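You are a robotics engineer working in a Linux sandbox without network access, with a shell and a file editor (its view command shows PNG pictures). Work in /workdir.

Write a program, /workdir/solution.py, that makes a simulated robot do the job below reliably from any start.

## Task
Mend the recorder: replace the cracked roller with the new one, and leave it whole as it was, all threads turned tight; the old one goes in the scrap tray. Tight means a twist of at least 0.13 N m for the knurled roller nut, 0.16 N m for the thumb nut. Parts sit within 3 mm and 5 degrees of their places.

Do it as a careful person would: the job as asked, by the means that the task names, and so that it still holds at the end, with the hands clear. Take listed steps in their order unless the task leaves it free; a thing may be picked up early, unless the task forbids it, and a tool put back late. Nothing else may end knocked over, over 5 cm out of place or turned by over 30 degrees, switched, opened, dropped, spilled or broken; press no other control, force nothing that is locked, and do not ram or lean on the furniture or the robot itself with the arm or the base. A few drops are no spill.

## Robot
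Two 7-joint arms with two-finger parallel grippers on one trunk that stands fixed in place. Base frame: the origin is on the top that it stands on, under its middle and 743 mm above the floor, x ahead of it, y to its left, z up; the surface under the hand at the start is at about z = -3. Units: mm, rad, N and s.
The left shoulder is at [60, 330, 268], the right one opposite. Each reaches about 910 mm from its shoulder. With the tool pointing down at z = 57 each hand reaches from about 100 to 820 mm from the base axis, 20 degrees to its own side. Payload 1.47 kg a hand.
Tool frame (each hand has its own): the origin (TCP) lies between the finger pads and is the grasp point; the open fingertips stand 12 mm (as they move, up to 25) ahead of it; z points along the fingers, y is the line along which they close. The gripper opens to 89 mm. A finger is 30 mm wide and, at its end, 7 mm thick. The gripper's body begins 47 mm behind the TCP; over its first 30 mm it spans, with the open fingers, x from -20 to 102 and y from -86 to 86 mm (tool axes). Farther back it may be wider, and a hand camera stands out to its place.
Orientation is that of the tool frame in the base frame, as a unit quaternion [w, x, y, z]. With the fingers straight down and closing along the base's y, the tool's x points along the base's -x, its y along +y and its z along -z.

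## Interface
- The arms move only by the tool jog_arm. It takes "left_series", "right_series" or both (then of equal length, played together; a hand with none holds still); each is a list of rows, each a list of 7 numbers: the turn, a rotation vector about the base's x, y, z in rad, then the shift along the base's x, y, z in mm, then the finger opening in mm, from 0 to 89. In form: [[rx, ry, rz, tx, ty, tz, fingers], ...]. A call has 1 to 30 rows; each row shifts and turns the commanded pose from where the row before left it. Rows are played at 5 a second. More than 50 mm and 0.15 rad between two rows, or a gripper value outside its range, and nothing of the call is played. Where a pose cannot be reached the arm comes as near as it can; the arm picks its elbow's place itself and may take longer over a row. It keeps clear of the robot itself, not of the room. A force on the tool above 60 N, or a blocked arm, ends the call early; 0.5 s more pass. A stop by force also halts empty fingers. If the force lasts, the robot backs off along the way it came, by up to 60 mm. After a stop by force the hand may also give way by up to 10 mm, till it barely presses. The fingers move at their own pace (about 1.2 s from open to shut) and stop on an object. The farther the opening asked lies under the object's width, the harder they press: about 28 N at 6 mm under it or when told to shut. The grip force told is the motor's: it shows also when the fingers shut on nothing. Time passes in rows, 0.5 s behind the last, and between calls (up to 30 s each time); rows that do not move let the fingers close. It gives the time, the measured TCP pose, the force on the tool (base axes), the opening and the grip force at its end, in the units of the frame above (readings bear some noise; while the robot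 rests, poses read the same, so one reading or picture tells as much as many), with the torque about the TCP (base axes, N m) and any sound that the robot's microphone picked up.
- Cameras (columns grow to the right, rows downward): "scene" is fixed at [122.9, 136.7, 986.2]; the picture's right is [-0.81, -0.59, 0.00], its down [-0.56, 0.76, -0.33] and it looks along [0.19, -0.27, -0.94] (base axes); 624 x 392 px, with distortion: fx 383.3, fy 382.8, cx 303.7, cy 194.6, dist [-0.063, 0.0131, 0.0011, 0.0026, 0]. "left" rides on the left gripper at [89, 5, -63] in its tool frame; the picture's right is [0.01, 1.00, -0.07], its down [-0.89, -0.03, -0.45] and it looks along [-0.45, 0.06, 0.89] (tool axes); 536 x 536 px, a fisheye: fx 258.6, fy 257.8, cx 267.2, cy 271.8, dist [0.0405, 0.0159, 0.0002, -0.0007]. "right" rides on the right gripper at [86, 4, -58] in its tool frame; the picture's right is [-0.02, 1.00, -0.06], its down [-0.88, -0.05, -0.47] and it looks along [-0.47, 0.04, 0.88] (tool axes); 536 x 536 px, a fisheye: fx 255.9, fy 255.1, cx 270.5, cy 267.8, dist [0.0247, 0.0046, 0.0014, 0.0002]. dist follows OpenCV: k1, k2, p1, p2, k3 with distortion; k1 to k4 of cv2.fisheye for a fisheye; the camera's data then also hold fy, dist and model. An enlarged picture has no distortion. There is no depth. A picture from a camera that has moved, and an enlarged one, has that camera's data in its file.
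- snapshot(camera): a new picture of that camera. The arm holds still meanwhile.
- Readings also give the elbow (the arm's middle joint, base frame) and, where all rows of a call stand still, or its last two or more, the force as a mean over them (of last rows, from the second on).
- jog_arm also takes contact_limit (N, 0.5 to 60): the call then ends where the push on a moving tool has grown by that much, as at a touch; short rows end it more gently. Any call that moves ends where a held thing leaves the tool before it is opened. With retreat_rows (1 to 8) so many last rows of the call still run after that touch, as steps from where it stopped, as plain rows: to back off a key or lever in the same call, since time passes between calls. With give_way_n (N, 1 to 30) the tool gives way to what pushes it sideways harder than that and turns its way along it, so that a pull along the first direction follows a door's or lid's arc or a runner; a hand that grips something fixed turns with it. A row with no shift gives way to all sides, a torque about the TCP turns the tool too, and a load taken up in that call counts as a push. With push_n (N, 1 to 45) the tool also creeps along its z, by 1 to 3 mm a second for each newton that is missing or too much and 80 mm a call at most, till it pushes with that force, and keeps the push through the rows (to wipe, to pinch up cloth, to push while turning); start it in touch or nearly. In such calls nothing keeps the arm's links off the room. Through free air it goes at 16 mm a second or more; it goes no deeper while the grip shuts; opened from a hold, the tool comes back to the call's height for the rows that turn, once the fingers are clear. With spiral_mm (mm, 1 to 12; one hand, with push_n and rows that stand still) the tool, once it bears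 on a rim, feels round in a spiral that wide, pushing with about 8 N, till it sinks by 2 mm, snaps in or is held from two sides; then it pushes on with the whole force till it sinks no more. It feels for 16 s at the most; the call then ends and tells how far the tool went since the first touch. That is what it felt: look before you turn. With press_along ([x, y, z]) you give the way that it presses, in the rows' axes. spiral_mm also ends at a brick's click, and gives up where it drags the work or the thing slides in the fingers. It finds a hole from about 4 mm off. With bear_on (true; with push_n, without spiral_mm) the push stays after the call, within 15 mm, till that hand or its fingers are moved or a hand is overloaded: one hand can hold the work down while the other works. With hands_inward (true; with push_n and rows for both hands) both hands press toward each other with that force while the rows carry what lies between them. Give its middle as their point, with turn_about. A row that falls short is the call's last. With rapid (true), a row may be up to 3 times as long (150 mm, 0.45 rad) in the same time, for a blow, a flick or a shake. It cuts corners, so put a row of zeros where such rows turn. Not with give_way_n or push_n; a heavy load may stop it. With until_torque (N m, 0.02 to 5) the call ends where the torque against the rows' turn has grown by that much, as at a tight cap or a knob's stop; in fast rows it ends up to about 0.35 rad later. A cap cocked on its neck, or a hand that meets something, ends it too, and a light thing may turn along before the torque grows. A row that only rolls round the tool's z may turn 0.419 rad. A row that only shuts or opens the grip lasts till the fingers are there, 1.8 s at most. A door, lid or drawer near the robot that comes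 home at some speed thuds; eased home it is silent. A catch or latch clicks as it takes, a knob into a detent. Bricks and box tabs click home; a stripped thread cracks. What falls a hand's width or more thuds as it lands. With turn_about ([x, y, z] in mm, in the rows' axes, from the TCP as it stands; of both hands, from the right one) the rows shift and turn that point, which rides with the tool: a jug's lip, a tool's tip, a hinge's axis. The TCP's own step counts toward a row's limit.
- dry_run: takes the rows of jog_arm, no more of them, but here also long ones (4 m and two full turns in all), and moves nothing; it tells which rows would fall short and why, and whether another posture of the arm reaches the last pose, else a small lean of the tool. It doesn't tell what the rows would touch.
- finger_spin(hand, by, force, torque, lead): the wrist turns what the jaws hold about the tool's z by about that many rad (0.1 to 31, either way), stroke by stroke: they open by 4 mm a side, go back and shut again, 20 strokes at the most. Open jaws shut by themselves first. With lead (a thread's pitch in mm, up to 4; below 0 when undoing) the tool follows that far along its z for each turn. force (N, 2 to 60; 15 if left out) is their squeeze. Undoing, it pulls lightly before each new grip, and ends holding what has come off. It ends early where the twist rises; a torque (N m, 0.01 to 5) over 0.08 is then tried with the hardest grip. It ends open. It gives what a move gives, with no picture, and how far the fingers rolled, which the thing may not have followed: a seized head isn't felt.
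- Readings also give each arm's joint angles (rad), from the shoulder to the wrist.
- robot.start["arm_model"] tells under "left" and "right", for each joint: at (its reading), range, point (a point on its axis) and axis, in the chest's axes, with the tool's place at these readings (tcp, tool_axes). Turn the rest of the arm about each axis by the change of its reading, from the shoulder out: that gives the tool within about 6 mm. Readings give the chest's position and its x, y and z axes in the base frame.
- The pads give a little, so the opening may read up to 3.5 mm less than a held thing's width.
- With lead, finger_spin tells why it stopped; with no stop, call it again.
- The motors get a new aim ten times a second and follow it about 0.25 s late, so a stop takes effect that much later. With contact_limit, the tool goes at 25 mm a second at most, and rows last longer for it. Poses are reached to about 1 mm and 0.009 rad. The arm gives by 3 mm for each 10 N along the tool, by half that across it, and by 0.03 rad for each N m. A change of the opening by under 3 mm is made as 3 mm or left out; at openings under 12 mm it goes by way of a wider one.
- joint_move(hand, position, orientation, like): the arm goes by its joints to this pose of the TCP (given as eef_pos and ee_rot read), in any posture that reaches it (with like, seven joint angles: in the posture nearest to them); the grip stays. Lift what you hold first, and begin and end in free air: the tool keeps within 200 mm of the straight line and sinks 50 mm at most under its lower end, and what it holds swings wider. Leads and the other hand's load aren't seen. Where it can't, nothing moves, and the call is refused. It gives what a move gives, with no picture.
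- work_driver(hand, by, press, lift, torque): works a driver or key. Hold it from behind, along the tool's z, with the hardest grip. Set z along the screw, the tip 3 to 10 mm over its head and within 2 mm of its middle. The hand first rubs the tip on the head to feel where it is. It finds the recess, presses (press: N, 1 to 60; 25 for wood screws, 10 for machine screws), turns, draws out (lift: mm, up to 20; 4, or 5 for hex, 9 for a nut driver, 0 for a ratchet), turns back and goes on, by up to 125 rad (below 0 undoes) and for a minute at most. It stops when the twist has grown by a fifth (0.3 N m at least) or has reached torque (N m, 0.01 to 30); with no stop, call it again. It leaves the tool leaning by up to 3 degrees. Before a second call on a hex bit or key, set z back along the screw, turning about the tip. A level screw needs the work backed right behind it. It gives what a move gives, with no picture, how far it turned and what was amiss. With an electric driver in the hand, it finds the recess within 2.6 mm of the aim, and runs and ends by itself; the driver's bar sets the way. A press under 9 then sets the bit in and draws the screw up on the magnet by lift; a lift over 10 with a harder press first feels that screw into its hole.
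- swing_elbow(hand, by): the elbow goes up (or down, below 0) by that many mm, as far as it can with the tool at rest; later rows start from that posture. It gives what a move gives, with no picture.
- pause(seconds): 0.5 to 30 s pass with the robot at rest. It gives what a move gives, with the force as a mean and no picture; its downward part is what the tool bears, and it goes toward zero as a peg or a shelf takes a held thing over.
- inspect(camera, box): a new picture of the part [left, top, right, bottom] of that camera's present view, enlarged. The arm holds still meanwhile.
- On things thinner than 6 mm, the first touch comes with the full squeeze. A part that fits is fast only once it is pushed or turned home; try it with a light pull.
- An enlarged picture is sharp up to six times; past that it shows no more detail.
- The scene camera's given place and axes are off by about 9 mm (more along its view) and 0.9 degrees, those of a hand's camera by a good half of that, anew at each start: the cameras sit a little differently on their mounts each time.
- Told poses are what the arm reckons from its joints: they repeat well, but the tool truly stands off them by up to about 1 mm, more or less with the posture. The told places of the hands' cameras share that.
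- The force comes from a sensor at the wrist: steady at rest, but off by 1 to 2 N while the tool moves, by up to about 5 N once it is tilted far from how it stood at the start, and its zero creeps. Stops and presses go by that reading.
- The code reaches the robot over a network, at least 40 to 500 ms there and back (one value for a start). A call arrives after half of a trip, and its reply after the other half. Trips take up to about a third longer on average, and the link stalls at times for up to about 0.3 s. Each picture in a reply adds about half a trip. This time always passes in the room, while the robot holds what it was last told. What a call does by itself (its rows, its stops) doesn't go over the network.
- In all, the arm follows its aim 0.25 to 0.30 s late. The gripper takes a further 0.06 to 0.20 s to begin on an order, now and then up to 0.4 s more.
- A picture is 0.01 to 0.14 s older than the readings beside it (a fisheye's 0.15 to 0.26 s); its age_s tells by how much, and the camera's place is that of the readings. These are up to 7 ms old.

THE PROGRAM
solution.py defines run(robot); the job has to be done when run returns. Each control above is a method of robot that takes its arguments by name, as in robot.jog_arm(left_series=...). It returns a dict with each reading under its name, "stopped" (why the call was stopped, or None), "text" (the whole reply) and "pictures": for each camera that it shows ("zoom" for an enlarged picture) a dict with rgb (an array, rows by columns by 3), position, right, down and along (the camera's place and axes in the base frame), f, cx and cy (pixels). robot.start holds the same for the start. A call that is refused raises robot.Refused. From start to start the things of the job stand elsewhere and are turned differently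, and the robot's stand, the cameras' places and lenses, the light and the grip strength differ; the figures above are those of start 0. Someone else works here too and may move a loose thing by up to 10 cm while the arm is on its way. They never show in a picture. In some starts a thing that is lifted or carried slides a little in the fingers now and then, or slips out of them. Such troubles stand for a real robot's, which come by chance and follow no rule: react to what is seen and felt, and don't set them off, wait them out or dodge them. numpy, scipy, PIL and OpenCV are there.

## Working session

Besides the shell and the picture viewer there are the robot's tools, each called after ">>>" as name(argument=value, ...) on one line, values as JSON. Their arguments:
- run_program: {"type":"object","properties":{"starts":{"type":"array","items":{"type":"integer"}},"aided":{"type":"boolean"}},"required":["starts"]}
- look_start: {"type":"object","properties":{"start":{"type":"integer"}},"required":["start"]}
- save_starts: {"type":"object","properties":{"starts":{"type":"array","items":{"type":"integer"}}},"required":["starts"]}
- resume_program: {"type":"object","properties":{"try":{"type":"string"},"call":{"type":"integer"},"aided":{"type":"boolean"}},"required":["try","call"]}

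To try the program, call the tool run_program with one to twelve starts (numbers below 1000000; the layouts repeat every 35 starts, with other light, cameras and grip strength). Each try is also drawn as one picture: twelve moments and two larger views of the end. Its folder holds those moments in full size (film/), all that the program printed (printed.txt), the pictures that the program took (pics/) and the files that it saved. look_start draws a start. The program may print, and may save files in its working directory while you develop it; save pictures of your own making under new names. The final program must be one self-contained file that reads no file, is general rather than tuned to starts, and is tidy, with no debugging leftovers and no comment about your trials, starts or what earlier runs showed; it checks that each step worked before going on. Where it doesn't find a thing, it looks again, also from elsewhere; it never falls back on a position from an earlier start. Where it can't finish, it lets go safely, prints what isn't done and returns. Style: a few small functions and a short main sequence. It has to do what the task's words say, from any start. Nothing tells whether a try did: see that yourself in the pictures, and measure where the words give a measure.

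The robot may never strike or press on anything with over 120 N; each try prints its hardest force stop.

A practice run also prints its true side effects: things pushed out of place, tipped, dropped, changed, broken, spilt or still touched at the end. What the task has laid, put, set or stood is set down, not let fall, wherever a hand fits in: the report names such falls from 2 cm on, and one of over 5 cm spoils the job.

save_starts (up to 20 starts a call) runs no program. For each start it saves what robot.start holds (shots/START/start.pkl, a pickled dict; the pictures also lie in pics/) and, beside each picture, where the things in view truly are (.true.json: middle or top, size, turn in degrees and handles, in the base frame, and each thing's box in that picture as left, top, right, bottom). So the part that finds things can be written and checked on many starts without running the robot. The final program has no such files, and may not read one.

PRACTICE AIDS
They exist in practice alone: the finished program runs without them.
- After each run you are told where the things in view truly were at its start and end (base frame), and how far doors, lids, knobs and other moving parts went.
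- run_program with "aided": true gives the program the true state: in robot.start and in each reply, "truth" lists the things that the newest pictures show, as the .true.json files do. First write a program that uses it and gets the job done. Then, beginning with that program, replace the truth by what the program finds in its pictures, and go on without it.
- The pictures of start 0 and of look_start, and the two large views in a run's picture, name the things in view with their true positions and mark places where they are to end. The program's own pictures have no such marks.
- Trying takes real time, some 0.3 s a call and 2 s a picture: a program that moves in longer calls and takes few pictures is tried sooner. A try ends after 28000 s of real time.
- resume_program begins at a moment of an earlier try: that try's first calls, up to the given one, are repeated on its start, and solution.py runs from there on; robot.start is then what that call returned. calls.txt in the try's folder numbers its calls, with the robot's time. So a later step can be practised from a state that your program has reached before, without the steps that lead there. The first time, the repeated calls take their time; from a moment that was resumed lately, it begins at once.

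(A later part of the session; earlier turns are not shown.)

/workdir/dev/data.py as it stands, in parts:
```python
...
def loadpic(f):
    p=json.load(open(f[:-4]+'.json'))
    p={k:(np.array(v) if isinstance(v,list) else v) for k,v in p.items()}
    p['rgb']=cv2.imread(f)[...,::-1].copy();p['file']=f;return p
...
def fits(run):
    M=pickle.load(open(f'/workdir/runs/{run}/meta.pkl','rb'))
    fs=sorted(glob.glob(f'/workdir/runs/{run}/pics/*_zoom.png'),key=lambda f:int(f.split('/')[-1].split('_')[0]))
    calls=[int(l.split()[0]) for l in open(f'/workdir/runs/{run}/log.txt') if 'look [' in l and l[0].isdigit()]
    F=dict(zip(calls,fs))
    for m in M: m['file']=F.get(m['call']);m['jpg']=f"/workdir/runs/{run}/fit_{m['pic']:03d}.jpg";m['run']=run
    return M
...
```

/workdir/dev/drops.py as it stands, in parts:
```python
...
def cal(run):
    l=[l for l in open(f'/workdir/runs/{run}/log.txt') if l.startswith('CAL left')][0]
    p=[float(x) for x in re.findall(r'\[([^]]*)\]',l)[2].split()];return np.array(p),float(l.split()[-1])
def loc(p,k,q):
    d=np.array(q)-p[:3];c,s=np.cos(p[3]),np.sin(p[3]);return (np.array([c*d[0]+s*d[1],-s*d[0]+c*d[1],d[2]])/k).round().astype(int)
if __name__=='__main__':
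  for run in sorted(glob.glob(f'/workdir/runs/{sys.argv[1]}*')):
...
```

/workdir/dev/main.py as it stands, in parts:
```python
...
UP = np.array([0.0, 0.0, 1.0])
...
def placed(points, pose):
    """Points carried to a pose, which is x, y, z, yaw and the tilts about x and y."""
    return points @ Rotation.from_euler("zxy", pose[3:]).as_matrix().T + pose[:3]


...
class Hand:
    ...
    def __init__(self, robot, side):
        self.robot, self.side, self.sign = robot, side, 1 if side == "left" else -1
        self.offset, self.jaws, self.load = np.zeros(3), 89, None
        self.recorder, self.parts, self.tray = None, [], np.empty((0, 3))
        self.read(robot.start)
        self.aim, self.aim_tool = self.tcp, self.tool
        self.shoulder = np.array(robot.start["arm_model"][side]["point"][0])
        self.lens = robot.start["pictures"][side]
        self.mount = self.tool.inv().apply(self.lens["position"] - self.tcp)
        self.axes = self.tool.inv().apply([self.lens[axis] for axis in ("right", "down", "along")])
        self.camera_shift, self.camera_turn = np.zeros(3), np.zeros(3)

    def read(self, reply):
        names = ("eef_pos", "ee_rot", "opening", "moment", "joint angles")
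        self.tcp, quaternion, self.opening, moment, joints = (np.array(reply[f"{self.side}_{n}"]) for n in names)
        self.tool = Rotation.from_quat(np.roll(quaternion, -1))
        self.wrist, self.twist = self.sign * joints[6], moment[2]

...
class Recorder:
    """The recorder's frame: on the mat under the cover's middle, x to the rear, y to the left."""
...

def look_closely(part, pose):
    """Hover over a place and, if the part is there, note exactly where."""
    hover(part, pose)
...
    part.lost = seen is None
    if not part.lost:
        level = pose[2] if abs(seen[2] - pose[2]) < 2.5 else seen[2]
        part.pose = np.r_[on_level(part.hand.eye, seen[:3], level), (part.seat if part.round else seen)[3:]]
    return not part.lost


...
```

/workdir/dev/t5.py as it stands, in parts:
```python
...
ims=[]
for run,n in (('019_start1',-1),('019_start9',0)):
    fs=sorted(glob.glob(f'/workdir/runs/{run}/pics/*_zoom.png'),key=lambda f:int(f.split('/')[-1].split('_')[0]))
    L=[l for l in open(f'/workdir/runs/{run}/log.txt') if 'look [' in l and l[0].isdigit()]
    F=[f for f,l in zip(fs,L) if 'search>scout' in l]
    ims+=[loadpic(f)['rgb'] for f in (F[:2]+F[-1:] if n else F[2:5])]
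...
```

```bash
cd /workdir/dev && cat > t6.py <<'E'
from data import *
import main,drops
from main import *
ims=[]
def view(m,p,k,level,half=150,c=(60,0)):
    R=Recorder(p[:3]+UP*COVER_TOP*k,p[3],k);pic=loadpic(m['file'])
    g=(np.dstack(np.indices((750,750)))-375)*half/375+c
    P=placed(np.dstack([g,np.full((750,750),level)]).reshape(-1,3)*k,R.pose).reshape(750,750,3)
    rays=(P-m['eye'])@m['axes'].T;px=rays[...,:2]/rays[...,2:]*pic['f']+[pic['cx'],pic['cy']]
    im=cv2.remap(pic['rgb'],np.float32(px-.5),None,cv2.INTER_LINEAR)
    for v in range(-200,201,50):
        a=int((v-c[0])*375/half+375);b=int((v-c[1])*375/half+375)
        cv2.line(im,(0,a),(750,a),(0,255,0),1);cv2.line(im,(b,0),(b,750),(0,255,0),1);cv2.putText(im,str(v),(2,a),0,.5,(0,255,255));cv2.putText(im,str(v),(b,14),0,.5,(0,255,255))
    return im
def wide(run):
    fs=sorted(glob.glob(f'/workdir/runs/{run}/pics/*_zoom.png'),key=lambda f:int(f.split('/')[-1].split('_')[0]))
    L=open(f'/workdir/runs/{run}/log.txt').read().split('\n');out=[];i=0;C={}
    for l in L:
        if l.startswith('CAL'): b=re.findall(r'\[([^]]*)\]',l);C[l.split()[1][0]]=(np.array(b[0].split(),float),np.radians(np.array(b[1].split(),float)))
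        if l.startswith('====='): part=' '.join(l.split(' call')[0].split()[2:])
        if l[:1].isdigit() and ' tl ' in l: side=l.split()[2]
        if 'look [' in l and l[0].isdigit():
            if 'search>scout' in l:
                pic=loadpic(fs[i]);tool=Rotation.from_euler('z',np.pi/2*(1 if side=='l' else -1))*Rotation.from_quat([0,1,0,0])
                out.append(dict(file=fs[i],part=part,eye=pic['position']+tool.apply(C[side][0]),axes=Rotation.from_rotvec(tool.apply(C[side][1])).apply([pic[a] for a in('right','down','along')])))
            i+=1
    return out
import re
if __name__=='__main__':
    for run,i,c in (('019_start1',0,(50,50)),('019_start13',-7,(50,-10))):
        p,k=drops.cal(run);ims.append(view(wide(run)[i],p,k,82,c=c))
    a=np.hstack(ims)
    ms=[m for m in fits('019_start1') if 'look_closely' in m['where']][-3:-1]+[m for m in fits('019_start4') if 'look_closely' in m['where']][-2:]+[m for m in fits('019_start12') if 'look_closely' in m['where']][-3:-2]
    b=np.hstack([cv2.resize(cv2.imread(m['jpg']),(300,300),interpolation=cv2.INTER_AREA) for m in ms])
    cv2.imwrite('m.png',np.vstack([a[...,::-1],b]))
    for m in ms: print(m['pose'][:3].round(1),[ (t['centre'],t['tilt']) for t in m['truth'] if 'nut' in t['name']])
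E
python3 t6.py
```

```text
Traceback (most recent call last):
  File "/workdir/dev/t6.py", line 31, in <module>
    p,k=drops.cal(run);ims.append(view(wide(run)[i],p,k,82,c=c))
                                       ~~~~~~~~~^^^
IndexError: list index out of range
```

View /workdir/dev/m.png

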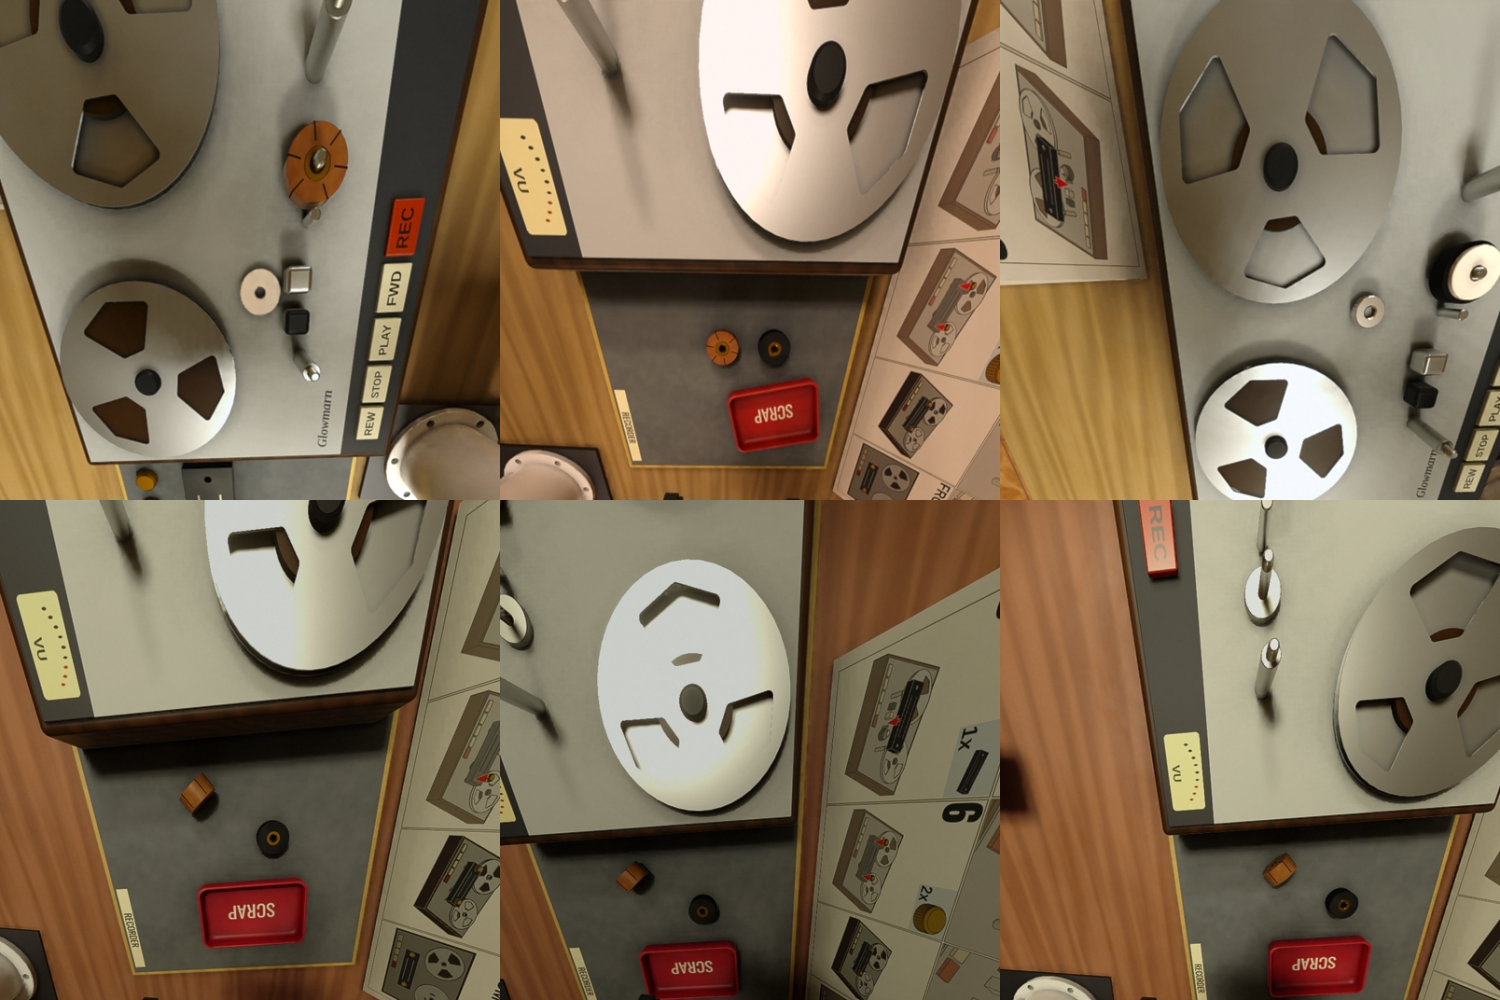

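```bash
cd /workdir && wc -l dev/*.py solution.py && sed -n 1,360p dev/main.py
```

```text
    43 dev/coarse.py
    52 dev/data.py
    82 dev/debug.py
    22 dev/drops.py
   283 dev/e1.py
    70 dev/e2.py
     8 dev/ed.py
    36 dev/fake.py
    77 dev/lib0.py
   753 dev/main.py
   663 dev/main_v1.py
   690 dev/main_v2.py
    10 dev/mont.py
   108 dev/see.py
    14 dev/summ.py
    19 dev/t1.py
     7 dev/t2.py
    10 dev/t3.py
    14 dev/t4.py
     9 dev/t5.py
    36 dev/t6.py
    20 dev/t_cal.py
    22 dev/t_cal2.py
    65 dev/vis.py
   835 solution.py
  3948 total
"""Replace a tape recorder's cracked pinch roller.

The left hand takes off the thumb nuts, the head cover, the roller nut and the washer and lays them on
the mat. The right hand puts the old roller in the scrap tray and fits the new one. The left hand then
puts everything back and turns the nuts tight. Parts are found by fitting their outlines to the hand
cameras' pictures; heights are found by touch. Units: mm, rad, N and N m.
"""
from collections import namedtuple
from contextlib import suppress
from itertools import product

import cv2
import numpy as np
from scipy import ndimage
from scipy.optimize import least_squares, minimize
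from scipy.spatial.transform import Rotation

UP = np.array([0.0, 0.0, 1.0])
PLAN = 480       # cells along each side of a plan view
MATCH = 0.42     # least score of an outline that counts as found
SWEEP = 2.9      # the wrist is used up to this angle either way
PITCH = 1.0      # of all three threads
HOVER = 22       # gap under the fingertips for a close look


class Trouble(Exception):
    """A step did not work."""


# ---------------------------------------------------------------- shapes

def arc(radius, depth=0.0, start=-180, end=180, step=10):
    angles = np.radians(np.arange(start, end + 1, step))
    return np.c_[radius * np.cos(angles), radius * np.sin(angles), np.full(len(angles), -depth)]


def mirrored(start, end, count):
    """A line and its images across the x and y axes."""
    return [np.linspace(start, end, count + 1) * [x, y, 1] for x in (1, -1) for y in (1, -1)]


def strokes(*curves):
    return np.concatenate([np.stack([curve[:-1], curve[1:]], 1) for curve in curves])


# Sizes hold for a recorder with its posts SPAN apart and are scaled to the one that is found.
# Outlines count from the middle of the top, and round ones have their x toward the camera.
# `spare` is how much of the part is left under the fingertips. Heights count from the mat.
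Shape = namedtuple("Shape", "outline width length height spare")
THUMB_NUT = Shape(strokes(arc(9.58), arc(11.64, 2.06), arc(11.7, 4.2, -60, 60)), 23.3, 23.3, 13.1, 2.5)
ROLLER_NUT = Shape(strokes(arc(7.6), arc(9.65, 2.05)), 19.2, 19.2, 11.1, 2.5)
WASHER = Shape(strokes(arc(13.6, 0.55, 90, 270), arc(13.6, 4.55, -90, 90), arc(4.1, step=20)), 27.3, 27.3, 5.0, 1.2)
ROLLER = Shape(strokes(arc(16.18, 0.6, 90, 270), arc(16.1, 17.2, -80, 80), arc(6.83, 0.4)), 32.3, 32.3, 17.2, 4.0)
COVER = Shape(strokes(*mirrored([27.1, 0, 0], [27.1, 86, 0], 7), *mirrored([0, 86.3, 0], [27, 86.3, 0], 7),
                      *mirrored([13.1, 0, 0], [13.1, 52, 0], 3)), 54.5, 173.0, 27.0, 8.0)
PIN = strokes(arc(2.0, step=20), arc(3.1, 1.5, 60, 300, 20), *mirrored([0, 3.08, -1.5], [0, 3.08, -6.5], 3))
TYRE = strokes(arc(11.5))
SPAN, SPINDLE_Y = 145.0, -30.1
NUT_TOP, STUD_TOP, COVER_TOP, SPINDLE_TOP, REEL_TOP, DECK_TOP = 129.0, 123.8, 115.9, 99.4, 82.0, 67.0


def unit(vector):
    return vector / np.linalg.norm(vector)


def bearing(vector):
    return np.arctan2(vector[1], vector[0])


def apart(a, b):
    return np.linalg.norm(a[:2] - b[:2])


def wrapped(angle):
    return (angle + np.pi) % (2 * np.pi) - np.pi


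def placed(points, pose):
    """Points carried to a pose, which is x, y, z, yaw and the tilts about x and y."""
    return points @ Rotation.from_euler("zxy", pose[3:]).as_matrix().T + pose[:3]


def on_level(eye, points, level):
    """Where the rays from an eye through points meet a level."""
    rays = points - eye
    return eye + rays * (level - eye[2]) / rays[..., 2:]


def rim(pose, half_x, half_y):
    """Points all round a level rectangle."""
    corners = np.array([[1, 1, 0], [1, -1, 0], [-1, -1, 0], [-1, 1, 0]]) * [half_x, half_y, 0]
    return placed(np.linspace(corners, np.roll(corners, 1, 0), 60).reshape(-1, 3), pose)


def within(edge, point):
    """How far a point lies inside a rim; below 0 if outside."""
    return cv2.pointPolygonTest(cv2.convexHull(np.float32(edge[:, :2])), point[:2].tolist(), True)


# ---------------------------------------------------------------- seeing

class Plan:
    """A picture redrawn as seen from above, true to scale on the level of `centre`."""

    def __init__(self, picture, eye, axes, centre, half):
        self.eye, self.centre, self.step = eye, np.array(centre), 2 * half / PLAN
        self.blur = max(0.8, 0.18 / self.step)
        rays = (self.point(np.dstack(np.indices((PLAN, PLAN)))) - eye) @ axes.T
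        pixels = rays[..., :2] / np.maximum(rays[..., 2:], 1) * picture["f"] + [picture["cx"], picture["cy"]]
        self.rgb = cv2.remap(np.float32(picture["rgb"]), np.float32(pixels - 0.5), None, cv2.INTER_LINEAR,
                             borderMode=cv2.BORDER_REPLICATE)

    def point(self, cells):
        return self.centre + (np.asarray(cells) - PLAN / 2) * self.step @ np.eye(3)[:2]

    def edges(self, blur):
        """Edges as complex numbers: twice their direction, and their strength against their surroundings."""
        along_x, along_y = np.gradient(cv2.GaussianBlur(np.sqrt(self.rgb + 8), (0, 0), blur), axis=(0, 1))
        slope = (along_x + 1j * along_y) * blur
        energy = (np.abs(slope) ** 2).sum(-1) + 1e-9
        around = 3 * cv2.GaussianBlur(energy, (0, 0), 2.5 * blur) + 0.08 ** 2
        return np.complex64(-(slope ** 2).sum(-1) / np.sqrt(energy * around))

    def trace(self, outline, pose):
        """The cells on which an outline's strokes fall, and their directions in the form of edges()."""
        ends = on_level(self.eye, placed(outline, pose), self.centre[2]) - self.centre
        return ends.mean(1)[:, :2] / self.step + PLAN / 2, np.exp(2j * np.angle((ends[:, 1] - ends[:, 0]) @ [1, 1j, 0]))

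    def scan(self, outline, reach, yaws, lifts):
        """The likeliest poses of an outline within `reach` of the centre, best first."""
        field, span, found = self.edges(2 * self.blur), int(reach / self.step), []
        for yaw, level in product(yaws, self.centre[2] + np.array(lifts)):
            cells, directions = self.trace(outline, np.r_[on_level(self.eye, self.centre, level), yaw, 0, 0])
            stencil = np.zeros_like(field)
            np.add.at(stencil, tuple(np.clip(cells.round().astype(int), 0, PLAN - 1).T), directions)
            pair = [np.dstack([f.real, f.imag]) for f in (field, stencil[span:-span, span:-span])]
            scores = cv2.matchTemplate(*pair, cv2.TM_CCORR) / len(cells)
            for i, j in np.argwhere((scores == cv2.dilate(scores, np.ones((25, 25)))) & (scores > MATCH / 2)):
                top = on_level(self.eye, self.point(np.r_[i, j] - span + PLAN / 2), level)
                found.append((scores[i, j], np.r_[top, yaw, 0, 0]))
        return [pose for score, pose in sorted(found, key=lambda item: -item[0])]

    def refine(self, outline, pose, freedom):
        """An outline's best pose near a guess, and its score. `freedom` tells if its yaw and tilts may change."""
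        ways = np.diag(np.r_[1, 1, 0, np.array(freedom) / outline.max()])
        ways[2, :3] = (pose[:3] - self.eye) / outline.max()
        ways = ways[ways.any(1)]

        def misfit(change):
            cells, directions = self.trace(outline, pose + change @ ways)
            return -(ndimage.map_coordinates(field, cells.T, order=1) / directions).real.mean()

        for blur in (2 * self.blur, self.blur):
            field, simplex = self.edges(blur), np.eye(len(ways) + 1, len(ways), -1) * blur * self.step
            best = minimize(misfit, simplex[0], method="Nelder-Mead",
                            options={"initial_simplex": simplex, "xatol": 0.005, "fatol": 0.001})
            pose = pose + best.x @ ways
        return pose, -best.fun

    def is_brown(self, pose):
        """Whether the roller at that pose has the brown tyre of perished rubber; a new one is black."""
        cells = np.clip(self.trace(TYRE, pose)[0].astype(int), 0, PLAN - 1)
        red, _, blue = np.median(self.rgb[tuple(cells.T)], axis=0)
        return red > 1.75 * blue + 10


def scout(hand, outline, near, reach, yaws=None, lifts=(0,)):
    """Take a plan round a point and scan it, at those yaws (none for round things) and heights over the point."""
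    yaws = [bearing(hand.eye - near)] if yaws is None else yaws
    highest = on_level(hand.eye, near, near[2] + max(lifts))
    points = on_level(hand.eye, np.vstack([placed(outline[:, 0], np.r_[highest, yaw, 0, 0]) for yaw in yaws]), near[2])
    plan = hand.look(near, np.vstack([points + [x, y, 0] for x, y in product((-reach - 1, reach + 1), repeat=2)]))
    return plan, plan.scan(outline, reach, yaws, lifts)


def spot(hand, outline, near, reach, yaws=None, lifts=(0,), tilted=False, brown=None):
    """The pose of an outline near a point, or None if it isn't seen there or isn't of the colour asked."""
    plan, guesses = scout(hand, outline, near, reach, yaws, lifts)
    pose, score = plan.refine(outline, guesses[0], (yaws is not None, tilted, tilted)) if guesses else (None, 0)
    return pose if score >= MATCH and (brown is None or brown == plan.is_brown(pose)) else None


# ---------------------------------------------------------------- moving

def fingertips(opening):
    """How far the fingertips stand ahead of the TCP."""
    return np.sqrt(55 ** 2 - (opening / 2 - 9) ** 2) - 30


class Hand:
    """One arm with its fingers pointing down. It steers `point`, which rides at `offset` in the tool's axes."""

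    def __init__(self, robot, side):
        self.robot, self.side, self.sign = robot, side, 1 if side == "left" else -1
        self.offset, self.jaws, self.load = np.zeros(3), 89, None
        self.recorder, self.parts, self.tray = None, [], np.empty((0, 3))
        self.read(robot.start)
        self.aim, self.aim_tool = self.tcp, self.tool
        self.shoulder = np.array(robot.start["arm_model"][side]["point"][0])
        self.lens = robot.start["pictures"][side]
        self.mount = self.tool.inv().apply(self.lens["position"] - self.tcp)
        self.axes = self.tool.inv().apply([self.lens[axis] for axis in ("right", "down", "along")])
        self.camera_shift, self.camera_turn = np.zeros(3), np.zeros(3)

    def read(self, reply):
        names = ("eef_pos", "ee_rot", "opening", "moment", "joint angles")
        self.tcp, quaternion, self.opening, moment, joints = (np.array(reply[f"{self.side}_{n}"]) for n in names)
        self.tool = Rotation.from_quat(np.roll(quaternion, -1))
        self.wrist, self.twist = self.sign * joints[6], moment[2]

    @property
    def point(self):
        return self.tcp + self.tool.apply(self.offset)

    @property
    def eye(self):
        return self.tcp + self.tool.apply(self.mount + self.camera_shift)

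    @property
    def yaw(self):
        return bearing(self.aim_tool.apply([-1, 0, 0]))

    def jog(self, rows, **options):
        """Play rows of turns and shifts, keeping track of the commanded pose; true if they were stopped early."""
        for batch in np.array_split(np.c_[rows, np.full(len(rows), self.jaws)], (len(rows) + 29) // 30):
            reply = self.robot.jog_arm(**{f"{self.side}_series": batch.tolist()}, **options)
            self.read(reply)
            for row in batch:
                self.aim, self.aim_tool = self.aim + row[3:6], Rotation.from_rotvec(row[:3]) * self.aim_tool
            if reply["stopped"] and "contact_limit" in options:
                self.aim[2] = self.tcp[2]
            elif reply["stopped"] or "push_n" in options or "out of reach" in reply["text"]:
                self.aim, self.aim_tool = self.tcp, self.tool
            if self.load and self.opening < self.load.width - 5:
                part, self.load = self.load, None
                part.pose[:2], part.lost = self.point[:2], True
                raise Trouble(f"the {part.name} slipped out of the fingers")
            if reply["stopped"]:
                return True
        return False

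    def grip(self, opening):
        self.jaws = opening
        self.jog(np.zeros((1, 6)))

    def steer(self, point, turn=0.0, step=45, rate=0.4, **options):
        """Go straight to a point while turning about it; true if stopped early."""
        start = self.aim + self.aim_tool.apply(self.offset)
        way = np.linalg.norm(point - start) + abs(turn) * np.linalg.norm(self.offset[:2])
        count = int(min(max(way / step, abs(turn) / 0.14), max(way / 1.5, abs(turn) / rate))) + 1
        yaws = np.c_[np.linspace(self.yaw, self.yaw + turn, count + 1)[1:]]
        tools = Rotation.concatenate([self.aim_tool, Rotation.from_euler("z", yaws) * Rotation.from_quat([0, 1, 0, 0])])
        path = np.linspace(start, point, count + 1) - tools.apply(self.offset)
        return self.jog(np.c_[(tools[1:] * tools[:-1].inv()).as_rotvec(), np.diff(path, axis=0)], **options)

    def move(self, point, turn=0.0, **options):
        """Steer through free air. The next move makes good part of the error that is left."""
        stopped = self.steer(point, turn, **options)
        self.aim = (self.aim + self.tcp) / 2
        self.aim_tool = Rotation.concatenate([self.aim_tool, self.tool]).mean([3, 1])
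        if stopped or np.linalg.norm(point - self.point) > 6:
            raise Trouble(f"the {self.side} hand did not get to {np.round(point)}")

    def settle(self, point):
        """Come down gently and exactly on a point."""
        self.move(point + UP * 3, step=5, contact_limit=4)
        for attempt in range(8):
            self.move(point, step=5, contact_limit=4)
            if max(apart(point, self.point), abs(point - self.point)[2]) < 0.4 + 0.05 * attempt:
                break

    def feel(self, rise, step, limit=3):
        """Go straight up or down; true if something held the hand back."""
        count = int(abs(rise) / step) + 1
        return self.jog([np.r_[0, 0, 0, UP * rise / count]] * count, contact_limit=limit)

    def touch(self, level, beyond=6):
        """Go down to a touch; tells how far above `level` it came."""
        if self.point[2] < level + 8 or not self.feel(level + 4 - self.point[2], 4, 4):
            self.feel(level - beyond - self.point[2], 1.5)
        return self.point[2] - level

    def turn_for(self, point, yaw):
        """The turn that gives the hand that yaw at that place, and the wrist's angle there."""
        unturned = self.wrist + bearing(self.tcp - self.shoulder) - bearing(point - self.shoulder)
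        wrist = wrapped(unturned + yaw - self.yaw)
        return wrist - unturned, wrist

    def travel(self, point, yaw):
        """Go up, across and down; for more than a short step, up till the recorder is cleared."""
        level = point[2]
        if self.recorder and (apart(point, self.point) > 8 or abs(self.turn_for(point, yaw)[0]) > 0.2):
            level = max(level, self.recorder.at(0, 0, NUT_TOP)[2] + 42 - self.offset[2])
        if self.point[2] < level - 3:
            self.move(np.r_[self.point[:2], level])
        self.move(np.r_[point[:2], level], self.turn_for(point, yaw)[0], step=25 if self.load else 45)
        if point[2] < level:
            self.move(point, contact_limit=6)

    def withdraw(self):
        self.travel(np.array([360, 400 * self.sign, 330]), self.sign * np.pi / 2)

    def look(self, centre, points):
        """A plan round `centre`, made from an enlarged picture that takes in those points."""
        rays = self.tool.inv().apply(points - self.eye) @ self.axes.T
        sideways = np.linalg.norm(rays[:, :2], axis=1, keepdims=True)
        pixels = rays[:, :2] / sideways * np.arctan2(sideways, rays[:, 2:]) * self.lens["f"]
        pixels = np.clip(pixels + [self.lens["cx"], self.lens["cy"]], 8, len(self.lens["rgb"]) - 8)
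        box = np.r_[pixels.min(0) - 8, pixels.max(0) + 8].astype(int).tolist()
        picture = self.robot.inspect(camera=self.side, box=box)["pictures"]["zoom"]
        axes = Rotation.from_rotvec(self.tool.apply(self.camera_turn)).apply(
            [picture[axis] for axis in ("right", "down", "along")])
        eye = picture["position"] + self.tool.apply(self.camera_shift)
        return Plan(picture, eye, axes, centre, abs(points - centre).max())


# ---------------------------------------------------------------- the recorder and its parts

class Recorder:
    """The recorder's frame: on the mat under the cover's middle, x to the rear, y to the left."""

    def __init__(self, cover_top, yaw, scale):
        self.yaw, self.scale = yaw, scale
        self.pose = np.r_[cover_top - UP * COVER_TOP * scale, yaw, 0, 0]
        self.case = rim(np.r_[self.at(52, 0, REEL_TOP), yaw, 0, 0], 136 * scale, 162 * scale)
        self.posts = np.vstack([arc(6) + self.at(0, y, STUD_TOP) for y in (-SPAN / 2, SPAN / 2)])

    def at(self, x, y, z):
        return placed(np.array([x, y, z]) * self.scale, self.pose)


class Part:
    """A part, the hand that works it, the y of its pins, its top's height on them, and where it is laid aside."""

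    def __init__(self, name, hand, shape, pins, top, rest, twist=0.0, brown=None):
        recorder = hand.recorder
        self.name, self.hand, self.twist, self.brown = name, hand, twist, brown
        self.round = shape.width == shape.length
        self.outline, self.width, self.length, self.height, self.spare = (size * recorder.scale for size in shape)
        self.pins = [recorder.at(0, y, SPINDLE_TOP if y == SPINDLE_Y else STUD_TOP) for y in pins]
        self.seat = np.r_[recorder.at(0, np.mean(pins), top), recorder.yaw, 0, 0]
        self.rest = np.r_[recorder.at(*rest, shape.height), recorder.yaw, 0, 0]
        self.pose, self.lost, self.done, self.blocked_yaws = self.seat.copy(), False, False, []
        self.open = self.width + (9 if self.round else 14)
        self.offset = np.array([0, 0, fingertips(self.width) + self.spare - self.height])
        hand.parts.append(self)

    def on_pin(self):
        return apart(self.pose, self.seat) < 8

    def yaws(self, yaw, degrees):
        return None if self.round else yaw + np.radians(np.arange(-degrees, degrees + 1, 1.5))


def survey(hand):
    """Find the recorder by its head cover."""
    for x, y in ((290, 60), (290, -60), (290, 180), (400, 60)):
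        near = np.array([x, y, COVER_TOP + 8])
        hand.travel(near + [60, 0, 215], 0)
        seen = spot(hand, COVER.outline, near, 110, np.radians(np.arange(-30, 31, 1.5)), range(-48, 43, 6))
```

```bash
cd /workdir && sed -n 360,760p dev/main.py
```

```text
        seen = spot(hand, COVER.outline, near, 110, np.radians(np.arange(-30, 31, 1.5)), range(-48, 43, 6))
        if seen is not None:
            top = on_level(hand.eye, seen[:3], near[2])
            return Recorder(top, seen[3], (hand.eye[2] - top[2]) / (hand.eye[2] - seen[2]))
    raise Trouble("the recorder was not found")


def camera_error(sightings, nuts):
    """The camera's shift and turn on its mount, and the nuts' places, that make the sighted rays meet."""
    def unpack(x):
        return x[:3], x[3:6] / 500, np.c_[x[6:].reshape(2, 2), nuts[:, 2]]

    def misses(x):
        shift, turn, tops = unpack(x)
        return np.concatenate([x[:6] / 50] + [
            np.cross(tops[i] - eye - tool.apply(shift), Rotation.from_rotvec(tool.apply(turn)).apply(ray))
            for i, eye, tool, ray in sightings])

    return unpack(least_squares(misses, np.r_[np.zeros(6), nuts[:, :2].ravel()], loss="soft_l1", f_scale=0.15).x)


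def calibrate(hand, rough):
    """Sight the thumb nuts from several sides and touch one: that fixes the hand's camera and the recorder."""
    nuts, sightings = np.array([rough.at(0, y, NUT_TOP) for y in (-SPAN / 2, SPAN / 2)]), []
    for over, quarter in ((1, 0), (1, 1), (1, 2), (0, 2), (0, 1), (0, 0)):
        hand.travel(nuts[over] + UP * 85, rough.yaw + hand.sign * quarter * np.pi / 2)
        for i, nut in enumerate(nuts):
            seen = spot(hand, THUMB_NUT.outline * rough.scale, nut, 30, lifts=range(-32, 29, 4))
            if seen is not None:
                sightings.append((i, hand.eye, hand.tool, unit(seen[:3] - hand.eye)))
    if len(sightings) < 8:
        raise Trouble("the thumb nuts were not seen clearly")
    shift, turn, nuts = camera_error(sightings, nuts)
    hand.jaws = 0
    hand.move(nuts[0] + UP * (fingertips(0) + 30), step=5)
    lift = UP * (hand.touch(nuts[0, 2] + fingertips(0) + 15, 40) + 15)
    hand.camera_shift, hand.camera_turn = hand.camera_shift + shift - lift, hand.camera_turn + turn
    scale = apart(*nuts) / SPAN
    hand.recorder = Recorder(nuts.mean(0) + lift - UP * THUMB_NUT.height * scale,
                             bearing(nuts[1] - nuts[0]) - np.pi / 2, scale)
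    hand.withdraw()


def overlook(hand, point):
    """Put the camera high over a point."""
    hand.travel(np.r_[point[0], point[1] + 60 * hand.sign, 250], hand.sign * np.pi / 2)


def find_tray(hand):
    """The middle of the scrap tray's floor. The tray is the large red patch beside the recorder."""
    middle = hand.tray.mean(0) if len(hand.tray) else hand.recorder.at(130, -290, 22)
    for aside in (0, 0, -50, 40):
        overlook(hand, middle + [aside, 0, 0])
        plan = hand.look(middle, rim(np.r_[middle, 0, 0, 0], 170, 170))
        red, green, _ = np.moveaxis(plan.rgb, -1, 0)
        labels, _ = ndimage.label(ndimage.binary_closing(red > 2.4 * green + 15, iterations=3))
        patch = np.argwhere(labels == 1 + np.bincount(labels.ravel(), minlength=2)[1:].argmax())
        if len(patch) * plan.step ** 2 > 1500:
            centre, size, angle = cv2.minAreaRect(np.float32(plan.point(patch)[:, :2]))
            middle, last = np.r_[centre, middle[2]], middle
            if apart(middle, last) < 50 and 55 < min(size) <= max(size) < 135:
                hand.tray = rim(np.r_[middle, np.radians(angle), 0, 0], size[0] / 2 - 2, size[1] / 2 - 2)
                return middle - UP * 18
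    raise Trouble("the scrap tray was not found")


def roomy_yaw(part, pose):
    """The hand's yaw that leaves the most room round the gripper when it holds a part at that pose."""
    hand, half, square = part.hand, part.open / 2, pose[3] - np.pi / 2
    others = [rim(p.pose, p.width / 2, p.length / 2) for p in hand.parts if not (p is part or p.lost or p.on_pin())]
    leaflet = np.linspace(hand.recorder.at(235, -40, 250), hand.recorder.at(235, -480, 250), 80)
    things = np.vstack([hand.recorder.case, hand.recorder.posts, hand.tray, leaflet, *others])
    things = things - pose[:3] + UP * (part.height - part.spare)
    # From each height over the fingertips on, the gripper spans that far back, forth and to either side.
    tiers = ((-2, -15, 15, half + 9), (10, -15, 15, half + 13), (25, -17, 17, half + 20),
             (44, -20, 20, half + 35), (66, -22, 115, 86))

    def merit(yaw):
        x, y, z = Rotation.from_euler("z", np.pi - yaw).apply(things).T
        room = min(np.maximum(np.maximum(back - x, x - forth), abs(y) - side)[z > height].min(initial=10)
                   for height, back, forth, side in tiers)
        room -= sum(20 * np.cos(yaw - blocked) ** 8 for blocked in part.blocked_yaws)
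        return room - abs(wrapped(yaw - square)) - 999 * (abs(hand.turn_for(pose[:3], yaw)[1]) > SWEEP)

    step = 10 if part.round and apart(pose, part.seat) > 8 else 180
    return max(square + np.radians(np.arange(0, 360, step)), key=merit)


def hover(part, pose):
    part.hand.travel(pose[:3] + UP * (HOVER + max(part.height - part.spare, 10)), roomy_yaw(part, pose))


def look_closely(part, pose):
    """Hover over a place and, if the part is there, note exactly where."""
    hover(part, pose)
    seen = spot(part.hand, part.outline, pose[:3], 10, part.yaws(pose[3], 6), (-4, 0, 4, 8), brown=part.brown)
    part.lost = seen is None
    if not part.lost:
        level = pose[2] if abs(seen[2] - pose[2]) < 2.5 else seen[2]
        part.pose = np.r_[on_level(part.hand.eye, seen[:3], level), (part.seat if part.round else seen)[3:]]
    return not part.lost


def search(part, place):
    """Poses round a place, on the mat or on the recorder, at which the part seems to lie."""
    hand, recorder = part.hand, part.hand.recorder
    near = np.r_[place[:2], part.rest[2]]
    overlook(hand, near)
    lifts = np.array([-10, 0, DECK_TOP, REEL_TOP, COVER_TOP if part.round else 92]) * recorder.scale
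    taken, guesses = [p.pose for p in hand.parts if not (p is part or p.lost)], []
    for guess in scout(hand, part.outline, near, 130, part.yaws(0, 90), lifts)[1]:
        supported = (within(recorder.case, guess) > 0) == (guess[2] > near[2] + 20)
        if supported and all(apart(guess, other) > 10 for other in taken + guesses):
            guesses.append(guess)
    seen = [spot(hand, part.outline, g[:3], 5, part.yaws(g[3], 3), (-8, 0, 8), brown=part.brown) for g in guesses[:4]]
    return [pose for pose in seen if pose is not None]


def locate(part):
    """Find a part: where it was last, or else anywhere round that place. Ends hovering over it."""
    part.hand.offset, part.hand.jaws = part.offset, part.open
    if (part.on_pin() or not part.lost) and look_closely(part, part.seat if part.on_pin() else part.pose):
        return
    grid = [part.hand.recorder.at(x, y, 0) for x in (-30, 130) for y in range(-330, 331, 165)]
    places = [part.pose, *sorted(grid, key=lambda place: apart(place, part.pose))[:6]]
    if not any(look_closely(part, pose) for place in places for pose in search(part, place)):
        raise Trouble(f"the {part.name} was not found")


def find_seat(part):
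    """Measure where the pins that take a part stand now."""
    hand = part.hand
    hand.offset, hand.jaws = part.offset, part.open
    for pin in part.pins:
        for yaw in (-np.pi / 2, 0, np.pi):
            hand.travel(pin + UP * (HOVER + part.height + 5), hand.recorder.yaw + yaw)
            seen = spot(hand, PIN * hand.recorder.scale, pin, 7)
            if seen is not None and abs(seen[2] - pin[2]) < 4:
                pin[:] = on_level(hand.eye, seen[:3], pin[2])
                break
        else:
            raise Trouble(f"the pin for the {part.name} was not found")
    part.seat[:2] = np.mean(part.pins, 0)[:2]
    if not part.round:
        part.seat[3] = bearing(part.pins[1] - part.pins[0]) - np.pi / 2


def check_hold(part):
    """See how the part sits in the fingers, to steer by the middle of its top; tells how far it had slid."""
    hand, before, yaws = part.hand, part.hand.point, part.yaws(part.hand.yaw + np.pi / 2, 0)
    upright, free = (spot(hand, part.outline, before, 14, yaws, range(-12, 9, 2), tilted) for tilted in (False, True))
    if upright is None or free is None or np.hypot(*free[4:]) > np.radians(4 if part.round else 2):
        raise Trouble(f"the {part.name} sits askew in the fingers")
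    level = before[2] if abs(upright[2] - before[2]) < 1.5 else upright[2]
    hand.offset = hand.tool.inv().apply(on_level(hand.eye, upright[:3], level) - hand.tcp)
    return np.linalg.norm(hand.point - before)


# ---------------------------------------------------------------- handling

def grasp(part):
    part.hand.grip(0)
    if not -4.5 < part.hand.opening - part.width < 2.5:
        release(part)
        raise Trouble(f"the fingers missed the {part.name}")


def release(part):
    part.hand.load, part.hand.offset = None, part.offset
    if part.hand.jaws != part.open:
        part.hand.grip(part.open)


def stroke(nut, turn, **options):
    """Turn a gripped nut and follow its thread; true if stopped early."""
    nut.pose[2] += PITCH * turn / (2 * np.pi)
    return nut.hand.steer(nut.pose[:3], turn, **options)


def regrip(nut, wrist):
    """Let go of a nut, swing the wrist to that angle and grip again; tells the twist read with open fingers."""
    release(nut)
    nut.hand.move(nut.pose[:3], wrist - nut.hand.wrist)
    idle = nut.hand.twist
    grasp(nut)
    return idle


def unscrew(nut):
    """Undo a nut till a light pull lifts it."""
    for count in range(16):
        regrip(nut, -SWEEP)
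        stroke(nut, SWEEP - nut.hand.wrist)
        if nut.pose[2] > nut.seat[2] + 3.5 and not nut.hand.feel(6, 1.2):
            return
    release(nut)
    raise Trouble(f"the {nut.name} does not come off")


def start_thread(nut, entry):
    """Set a held nut on its pin, give it a turn under a light push, and try with a light pull that it holds."""
    hand = nut.hand
    if not -6 < hand.touch(entry[2], 8) < 1.5:
        raise Trouble(f"the {nut.name} missed its pin")
    nut.pose = np.r_[entry[:2], hand.point[2], nut.seat[3:]]
    hand.offset = hand.offset - UP * 1.5
    hand.steer(nut.pose[:3])
    stroke(nut, -SWEEP - hand.wrist)
    if not hand.feel(6, 1.2):
        raise Trouble(f"the {nut.name}'s thread did not take")


def tighten(nut):
    """Turn a nut on in small steps till it bears well over the twist asked; tells the most that it bore."""
    idle, most = regrip(nut, SWEEP), 0
    for count in range(24):
        stroke(nut, -0.05)
        most = max(most, nut.hand.twist - idle)
        if most >= 1.45 * nut.twist:
            break
    return most


def screw_down(nut):
    """Run a started nut down to its seat and turn it tight."""
    for count in range(16):
        nut.pose[2] = max(nut.pose[2], nut.seat[2] + PITCH / 2)
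        regrip(nut, SWEEP)
        rate = 0.4 if nut.pose[2] > nut.seat[2] + 3 else 0.2
        if stroke(nut, -SWEEP - nut.hand.wrist, rate=rate, until_torque=0.06):
            twist = tighten(nut)
            if twist > 1.15 * nut.twist:
                print(f"The {nut.name} is tight at {twist:.2f} N m.")
                return
    release(nut)
    raise Trouble(f"the {nut.name} does not get tight")


def slide_home(part):
    """Lower a held part over its pins, feeling for them if it lands on their tips."""
    hand = part.hand
    hand.feel(part.seat[2] - 4 - hand.point[2], 2, 4)
    for options in ({"push_n": 3}, {"push_n": 6, "spiral_mm": 4}):
        if hand.point[2] > part.seat[2] + 3:
            hand.jog(np.zeros((10, 6)), **options)
    if hand.point[2] > part.seat[2] + 3.5:
        raise Trouble(f"the {part.name} does not go home")


def straddle(part):
    """Bring the open fingers down beside a loose part, taking the height from a touch of what it lies on."""
    hand = part.hand
    hand.move(np.r_[part.pose[:2], hand.point[2]])
    error = hand.touch(part.pose[2] - part.spare + fingertips(part.open) - fingertips(part.width))
    if error > 3.5:
        raise Trouble(f"the fingers cannot get down beside the {part.name}")
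    hand.move(part.pose[:3] + UP * (error if error > -4 else 0))


def pick_up(part):
    """Take a part from wherever it is, and lift it clear of its pins or of what it lies on."""
    hand = part.hand
    if not hand.load:
        try:
            locate(part)
            hand.settle(part.pose[:3]) if part.on_pin() else straddle(part)
            unscrew(part) if part.twist and part.on_pin() else grasp(part)
        except Trouble:
            part.blocked_yaws.append(hand.yaw)
            raise
        hand.load, part.blocked_yaws = part, []
    rise = part.pins[0][2] + part.height - hand.point[2] if apart(hand.point, part.seat) < 10 else 0
    if hand.feel(max(rise, 0) + 5, 3, 8):
        part.pose[:3] = hand.point
        release(part)
        raise Trouble(f"the {part.name} sticks")


def set_down(part, pose):
    """Lower the held part till it stands, let go, and see that it stays."""
    hover(part, pose)
    if part.hand.touch(pose[2], 15) > 4 + part.height / 2:
        pose[1] += 40 * part.hand.sign
        raise Trouble(f"something lies where the {part.name} should go")
    part.pose = pose.copy()
    release(part)
    locate(part)


def take_off(part):
    pick_up(part)
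    set_down(part, part.rest)


def scrap(roller):
    hand = roller.hand
    floor = find_tray(hand)
    pick_up(roller)
    set_down(roller, np.r_[floor + UP * roller.height, roller.seat[3:]])
    find_tray(hand)
    if within(hand.tray, roller.pose) < roller.width / 3:
        raise Trouble(f"the {roller.name} is not in the tray")
    roller.done = True


def put_on(part):
    hand = part.hand
    if hand.load or part.on_pin():
        take_off(part)
    find_seat(part)
    pick_up(part)
    entry = np.r_[part.seat[:2], part.pins[0][2] + part.height]
    hand.travel(entry + UP * 15, roomy_yaw(part, part.seat))
    if part.twist:
        hand.move(entry + UP * 15, SWEEP - hand.wrist)
    check_hold(part)
    for attempt in range(3):
        hand.settle(entry + UP * 3)
        if check_hold(part) < 0.8:
            break
    if part.twist:
        start_thread(part, entry)
        screw_down(part)
    else:
        slide_home(part)
    release(part)
    part.pose = part.seat.copy()
    if not look_closely(part, part.seat) or np.linalg.norm((part.pose - part.seat)[:3]) > 2.4:
        raise Trouble(f"the {part.name} does not sit right")
    part.done = True


# ---------------------------------------------------------------- the job

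def persist(robot, step, *subjects):
    """Do a step, starting it afresh a few times if it goes wrong."""
    for attempt in range(7):
        try:
            return step(*subjects)
        except (Trouble, robot.Refused) as trouble:
            print(f"Trying again: {trouble}.")
    step(*subjects)


def get_bearings(left, right):
    left.jaws = right.jaws = 89
    right.withdraw()
    calibrate(left, survey(left))
    calibrate(right, left.recorder)


def mend(robot, left, right):
    persist(robot, get_bearings, left, right)
    kept = [Part("right thumb nut", left, THUMB_NUT, [-SPAN / 2], NUT_TOP, (160, 215), twist=0.16),
            Part("left thumb nut", left, THUMB_NUT, [SPAN / 2], NUT_TOP, (160, 255), twist=0.16),
            Part("head cover", left, COVER, [-SPAN / 2, SPAN / 2], COVER_TOP, (85, 277)),
            Part("roller nut", left, ROLLER_NUT, [SPINDLE_Y], 104.7, (160, 295), twist=0.13),
            Part("washer", left, WASHER, [SPINDLE_Y], 93.7, (160, 335))]
    old = Part("cracked roller", right, ROLLER, [SPINDLE_Y], 88.9, (-20, -230), brown=True)
    new = Part("new roller", right, ROLLER, [SPINDLE_Y], 88.9, (-20, -230), brown=False)
    new.pose[:3], new.lost = right.recorder.at(80, -240, 0), True
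    for part in kept:
        persist(robot, take_off, part)
    left.withdraw()
    persist(robot, scrap, old)
    persist(robot, put_on, new)
    right.withdraw()
    for part in reversed(kept):
        persist(robot, put_on, part)


def let_go(hand):
    """Lay down what the hand still holds, open it and draw it clear."""
    with suppress(Trouble, hand.robot.Refused):
        if hand.load:
            hover(hand.load, hand.load.rest)
    with suppress(Trouble, hand.robot.Refused):
        if hand.load:
            hand.load = None
            hand.feel(-hand.tcp[2], 3)
        hand.grip(min(hand.opening + 9, 89))
        hand.withdraw()


def run(robot):
    hands = Hand(robot, "left"), Hand(robot, "right")
    try:
        mend(robot, *hands)
        print("The recorder is mended.")
    except (Trouble, robot.Refused) as trouble:
        left_over = ", ".join(part.name for hand in hands for part in hand.parts if not part.done)
        print(f"The recorder is not mended: {trouble}. Not done: {left_over or 'the whole job'}.")
    for hand in hands:
        let_go(hand)
```

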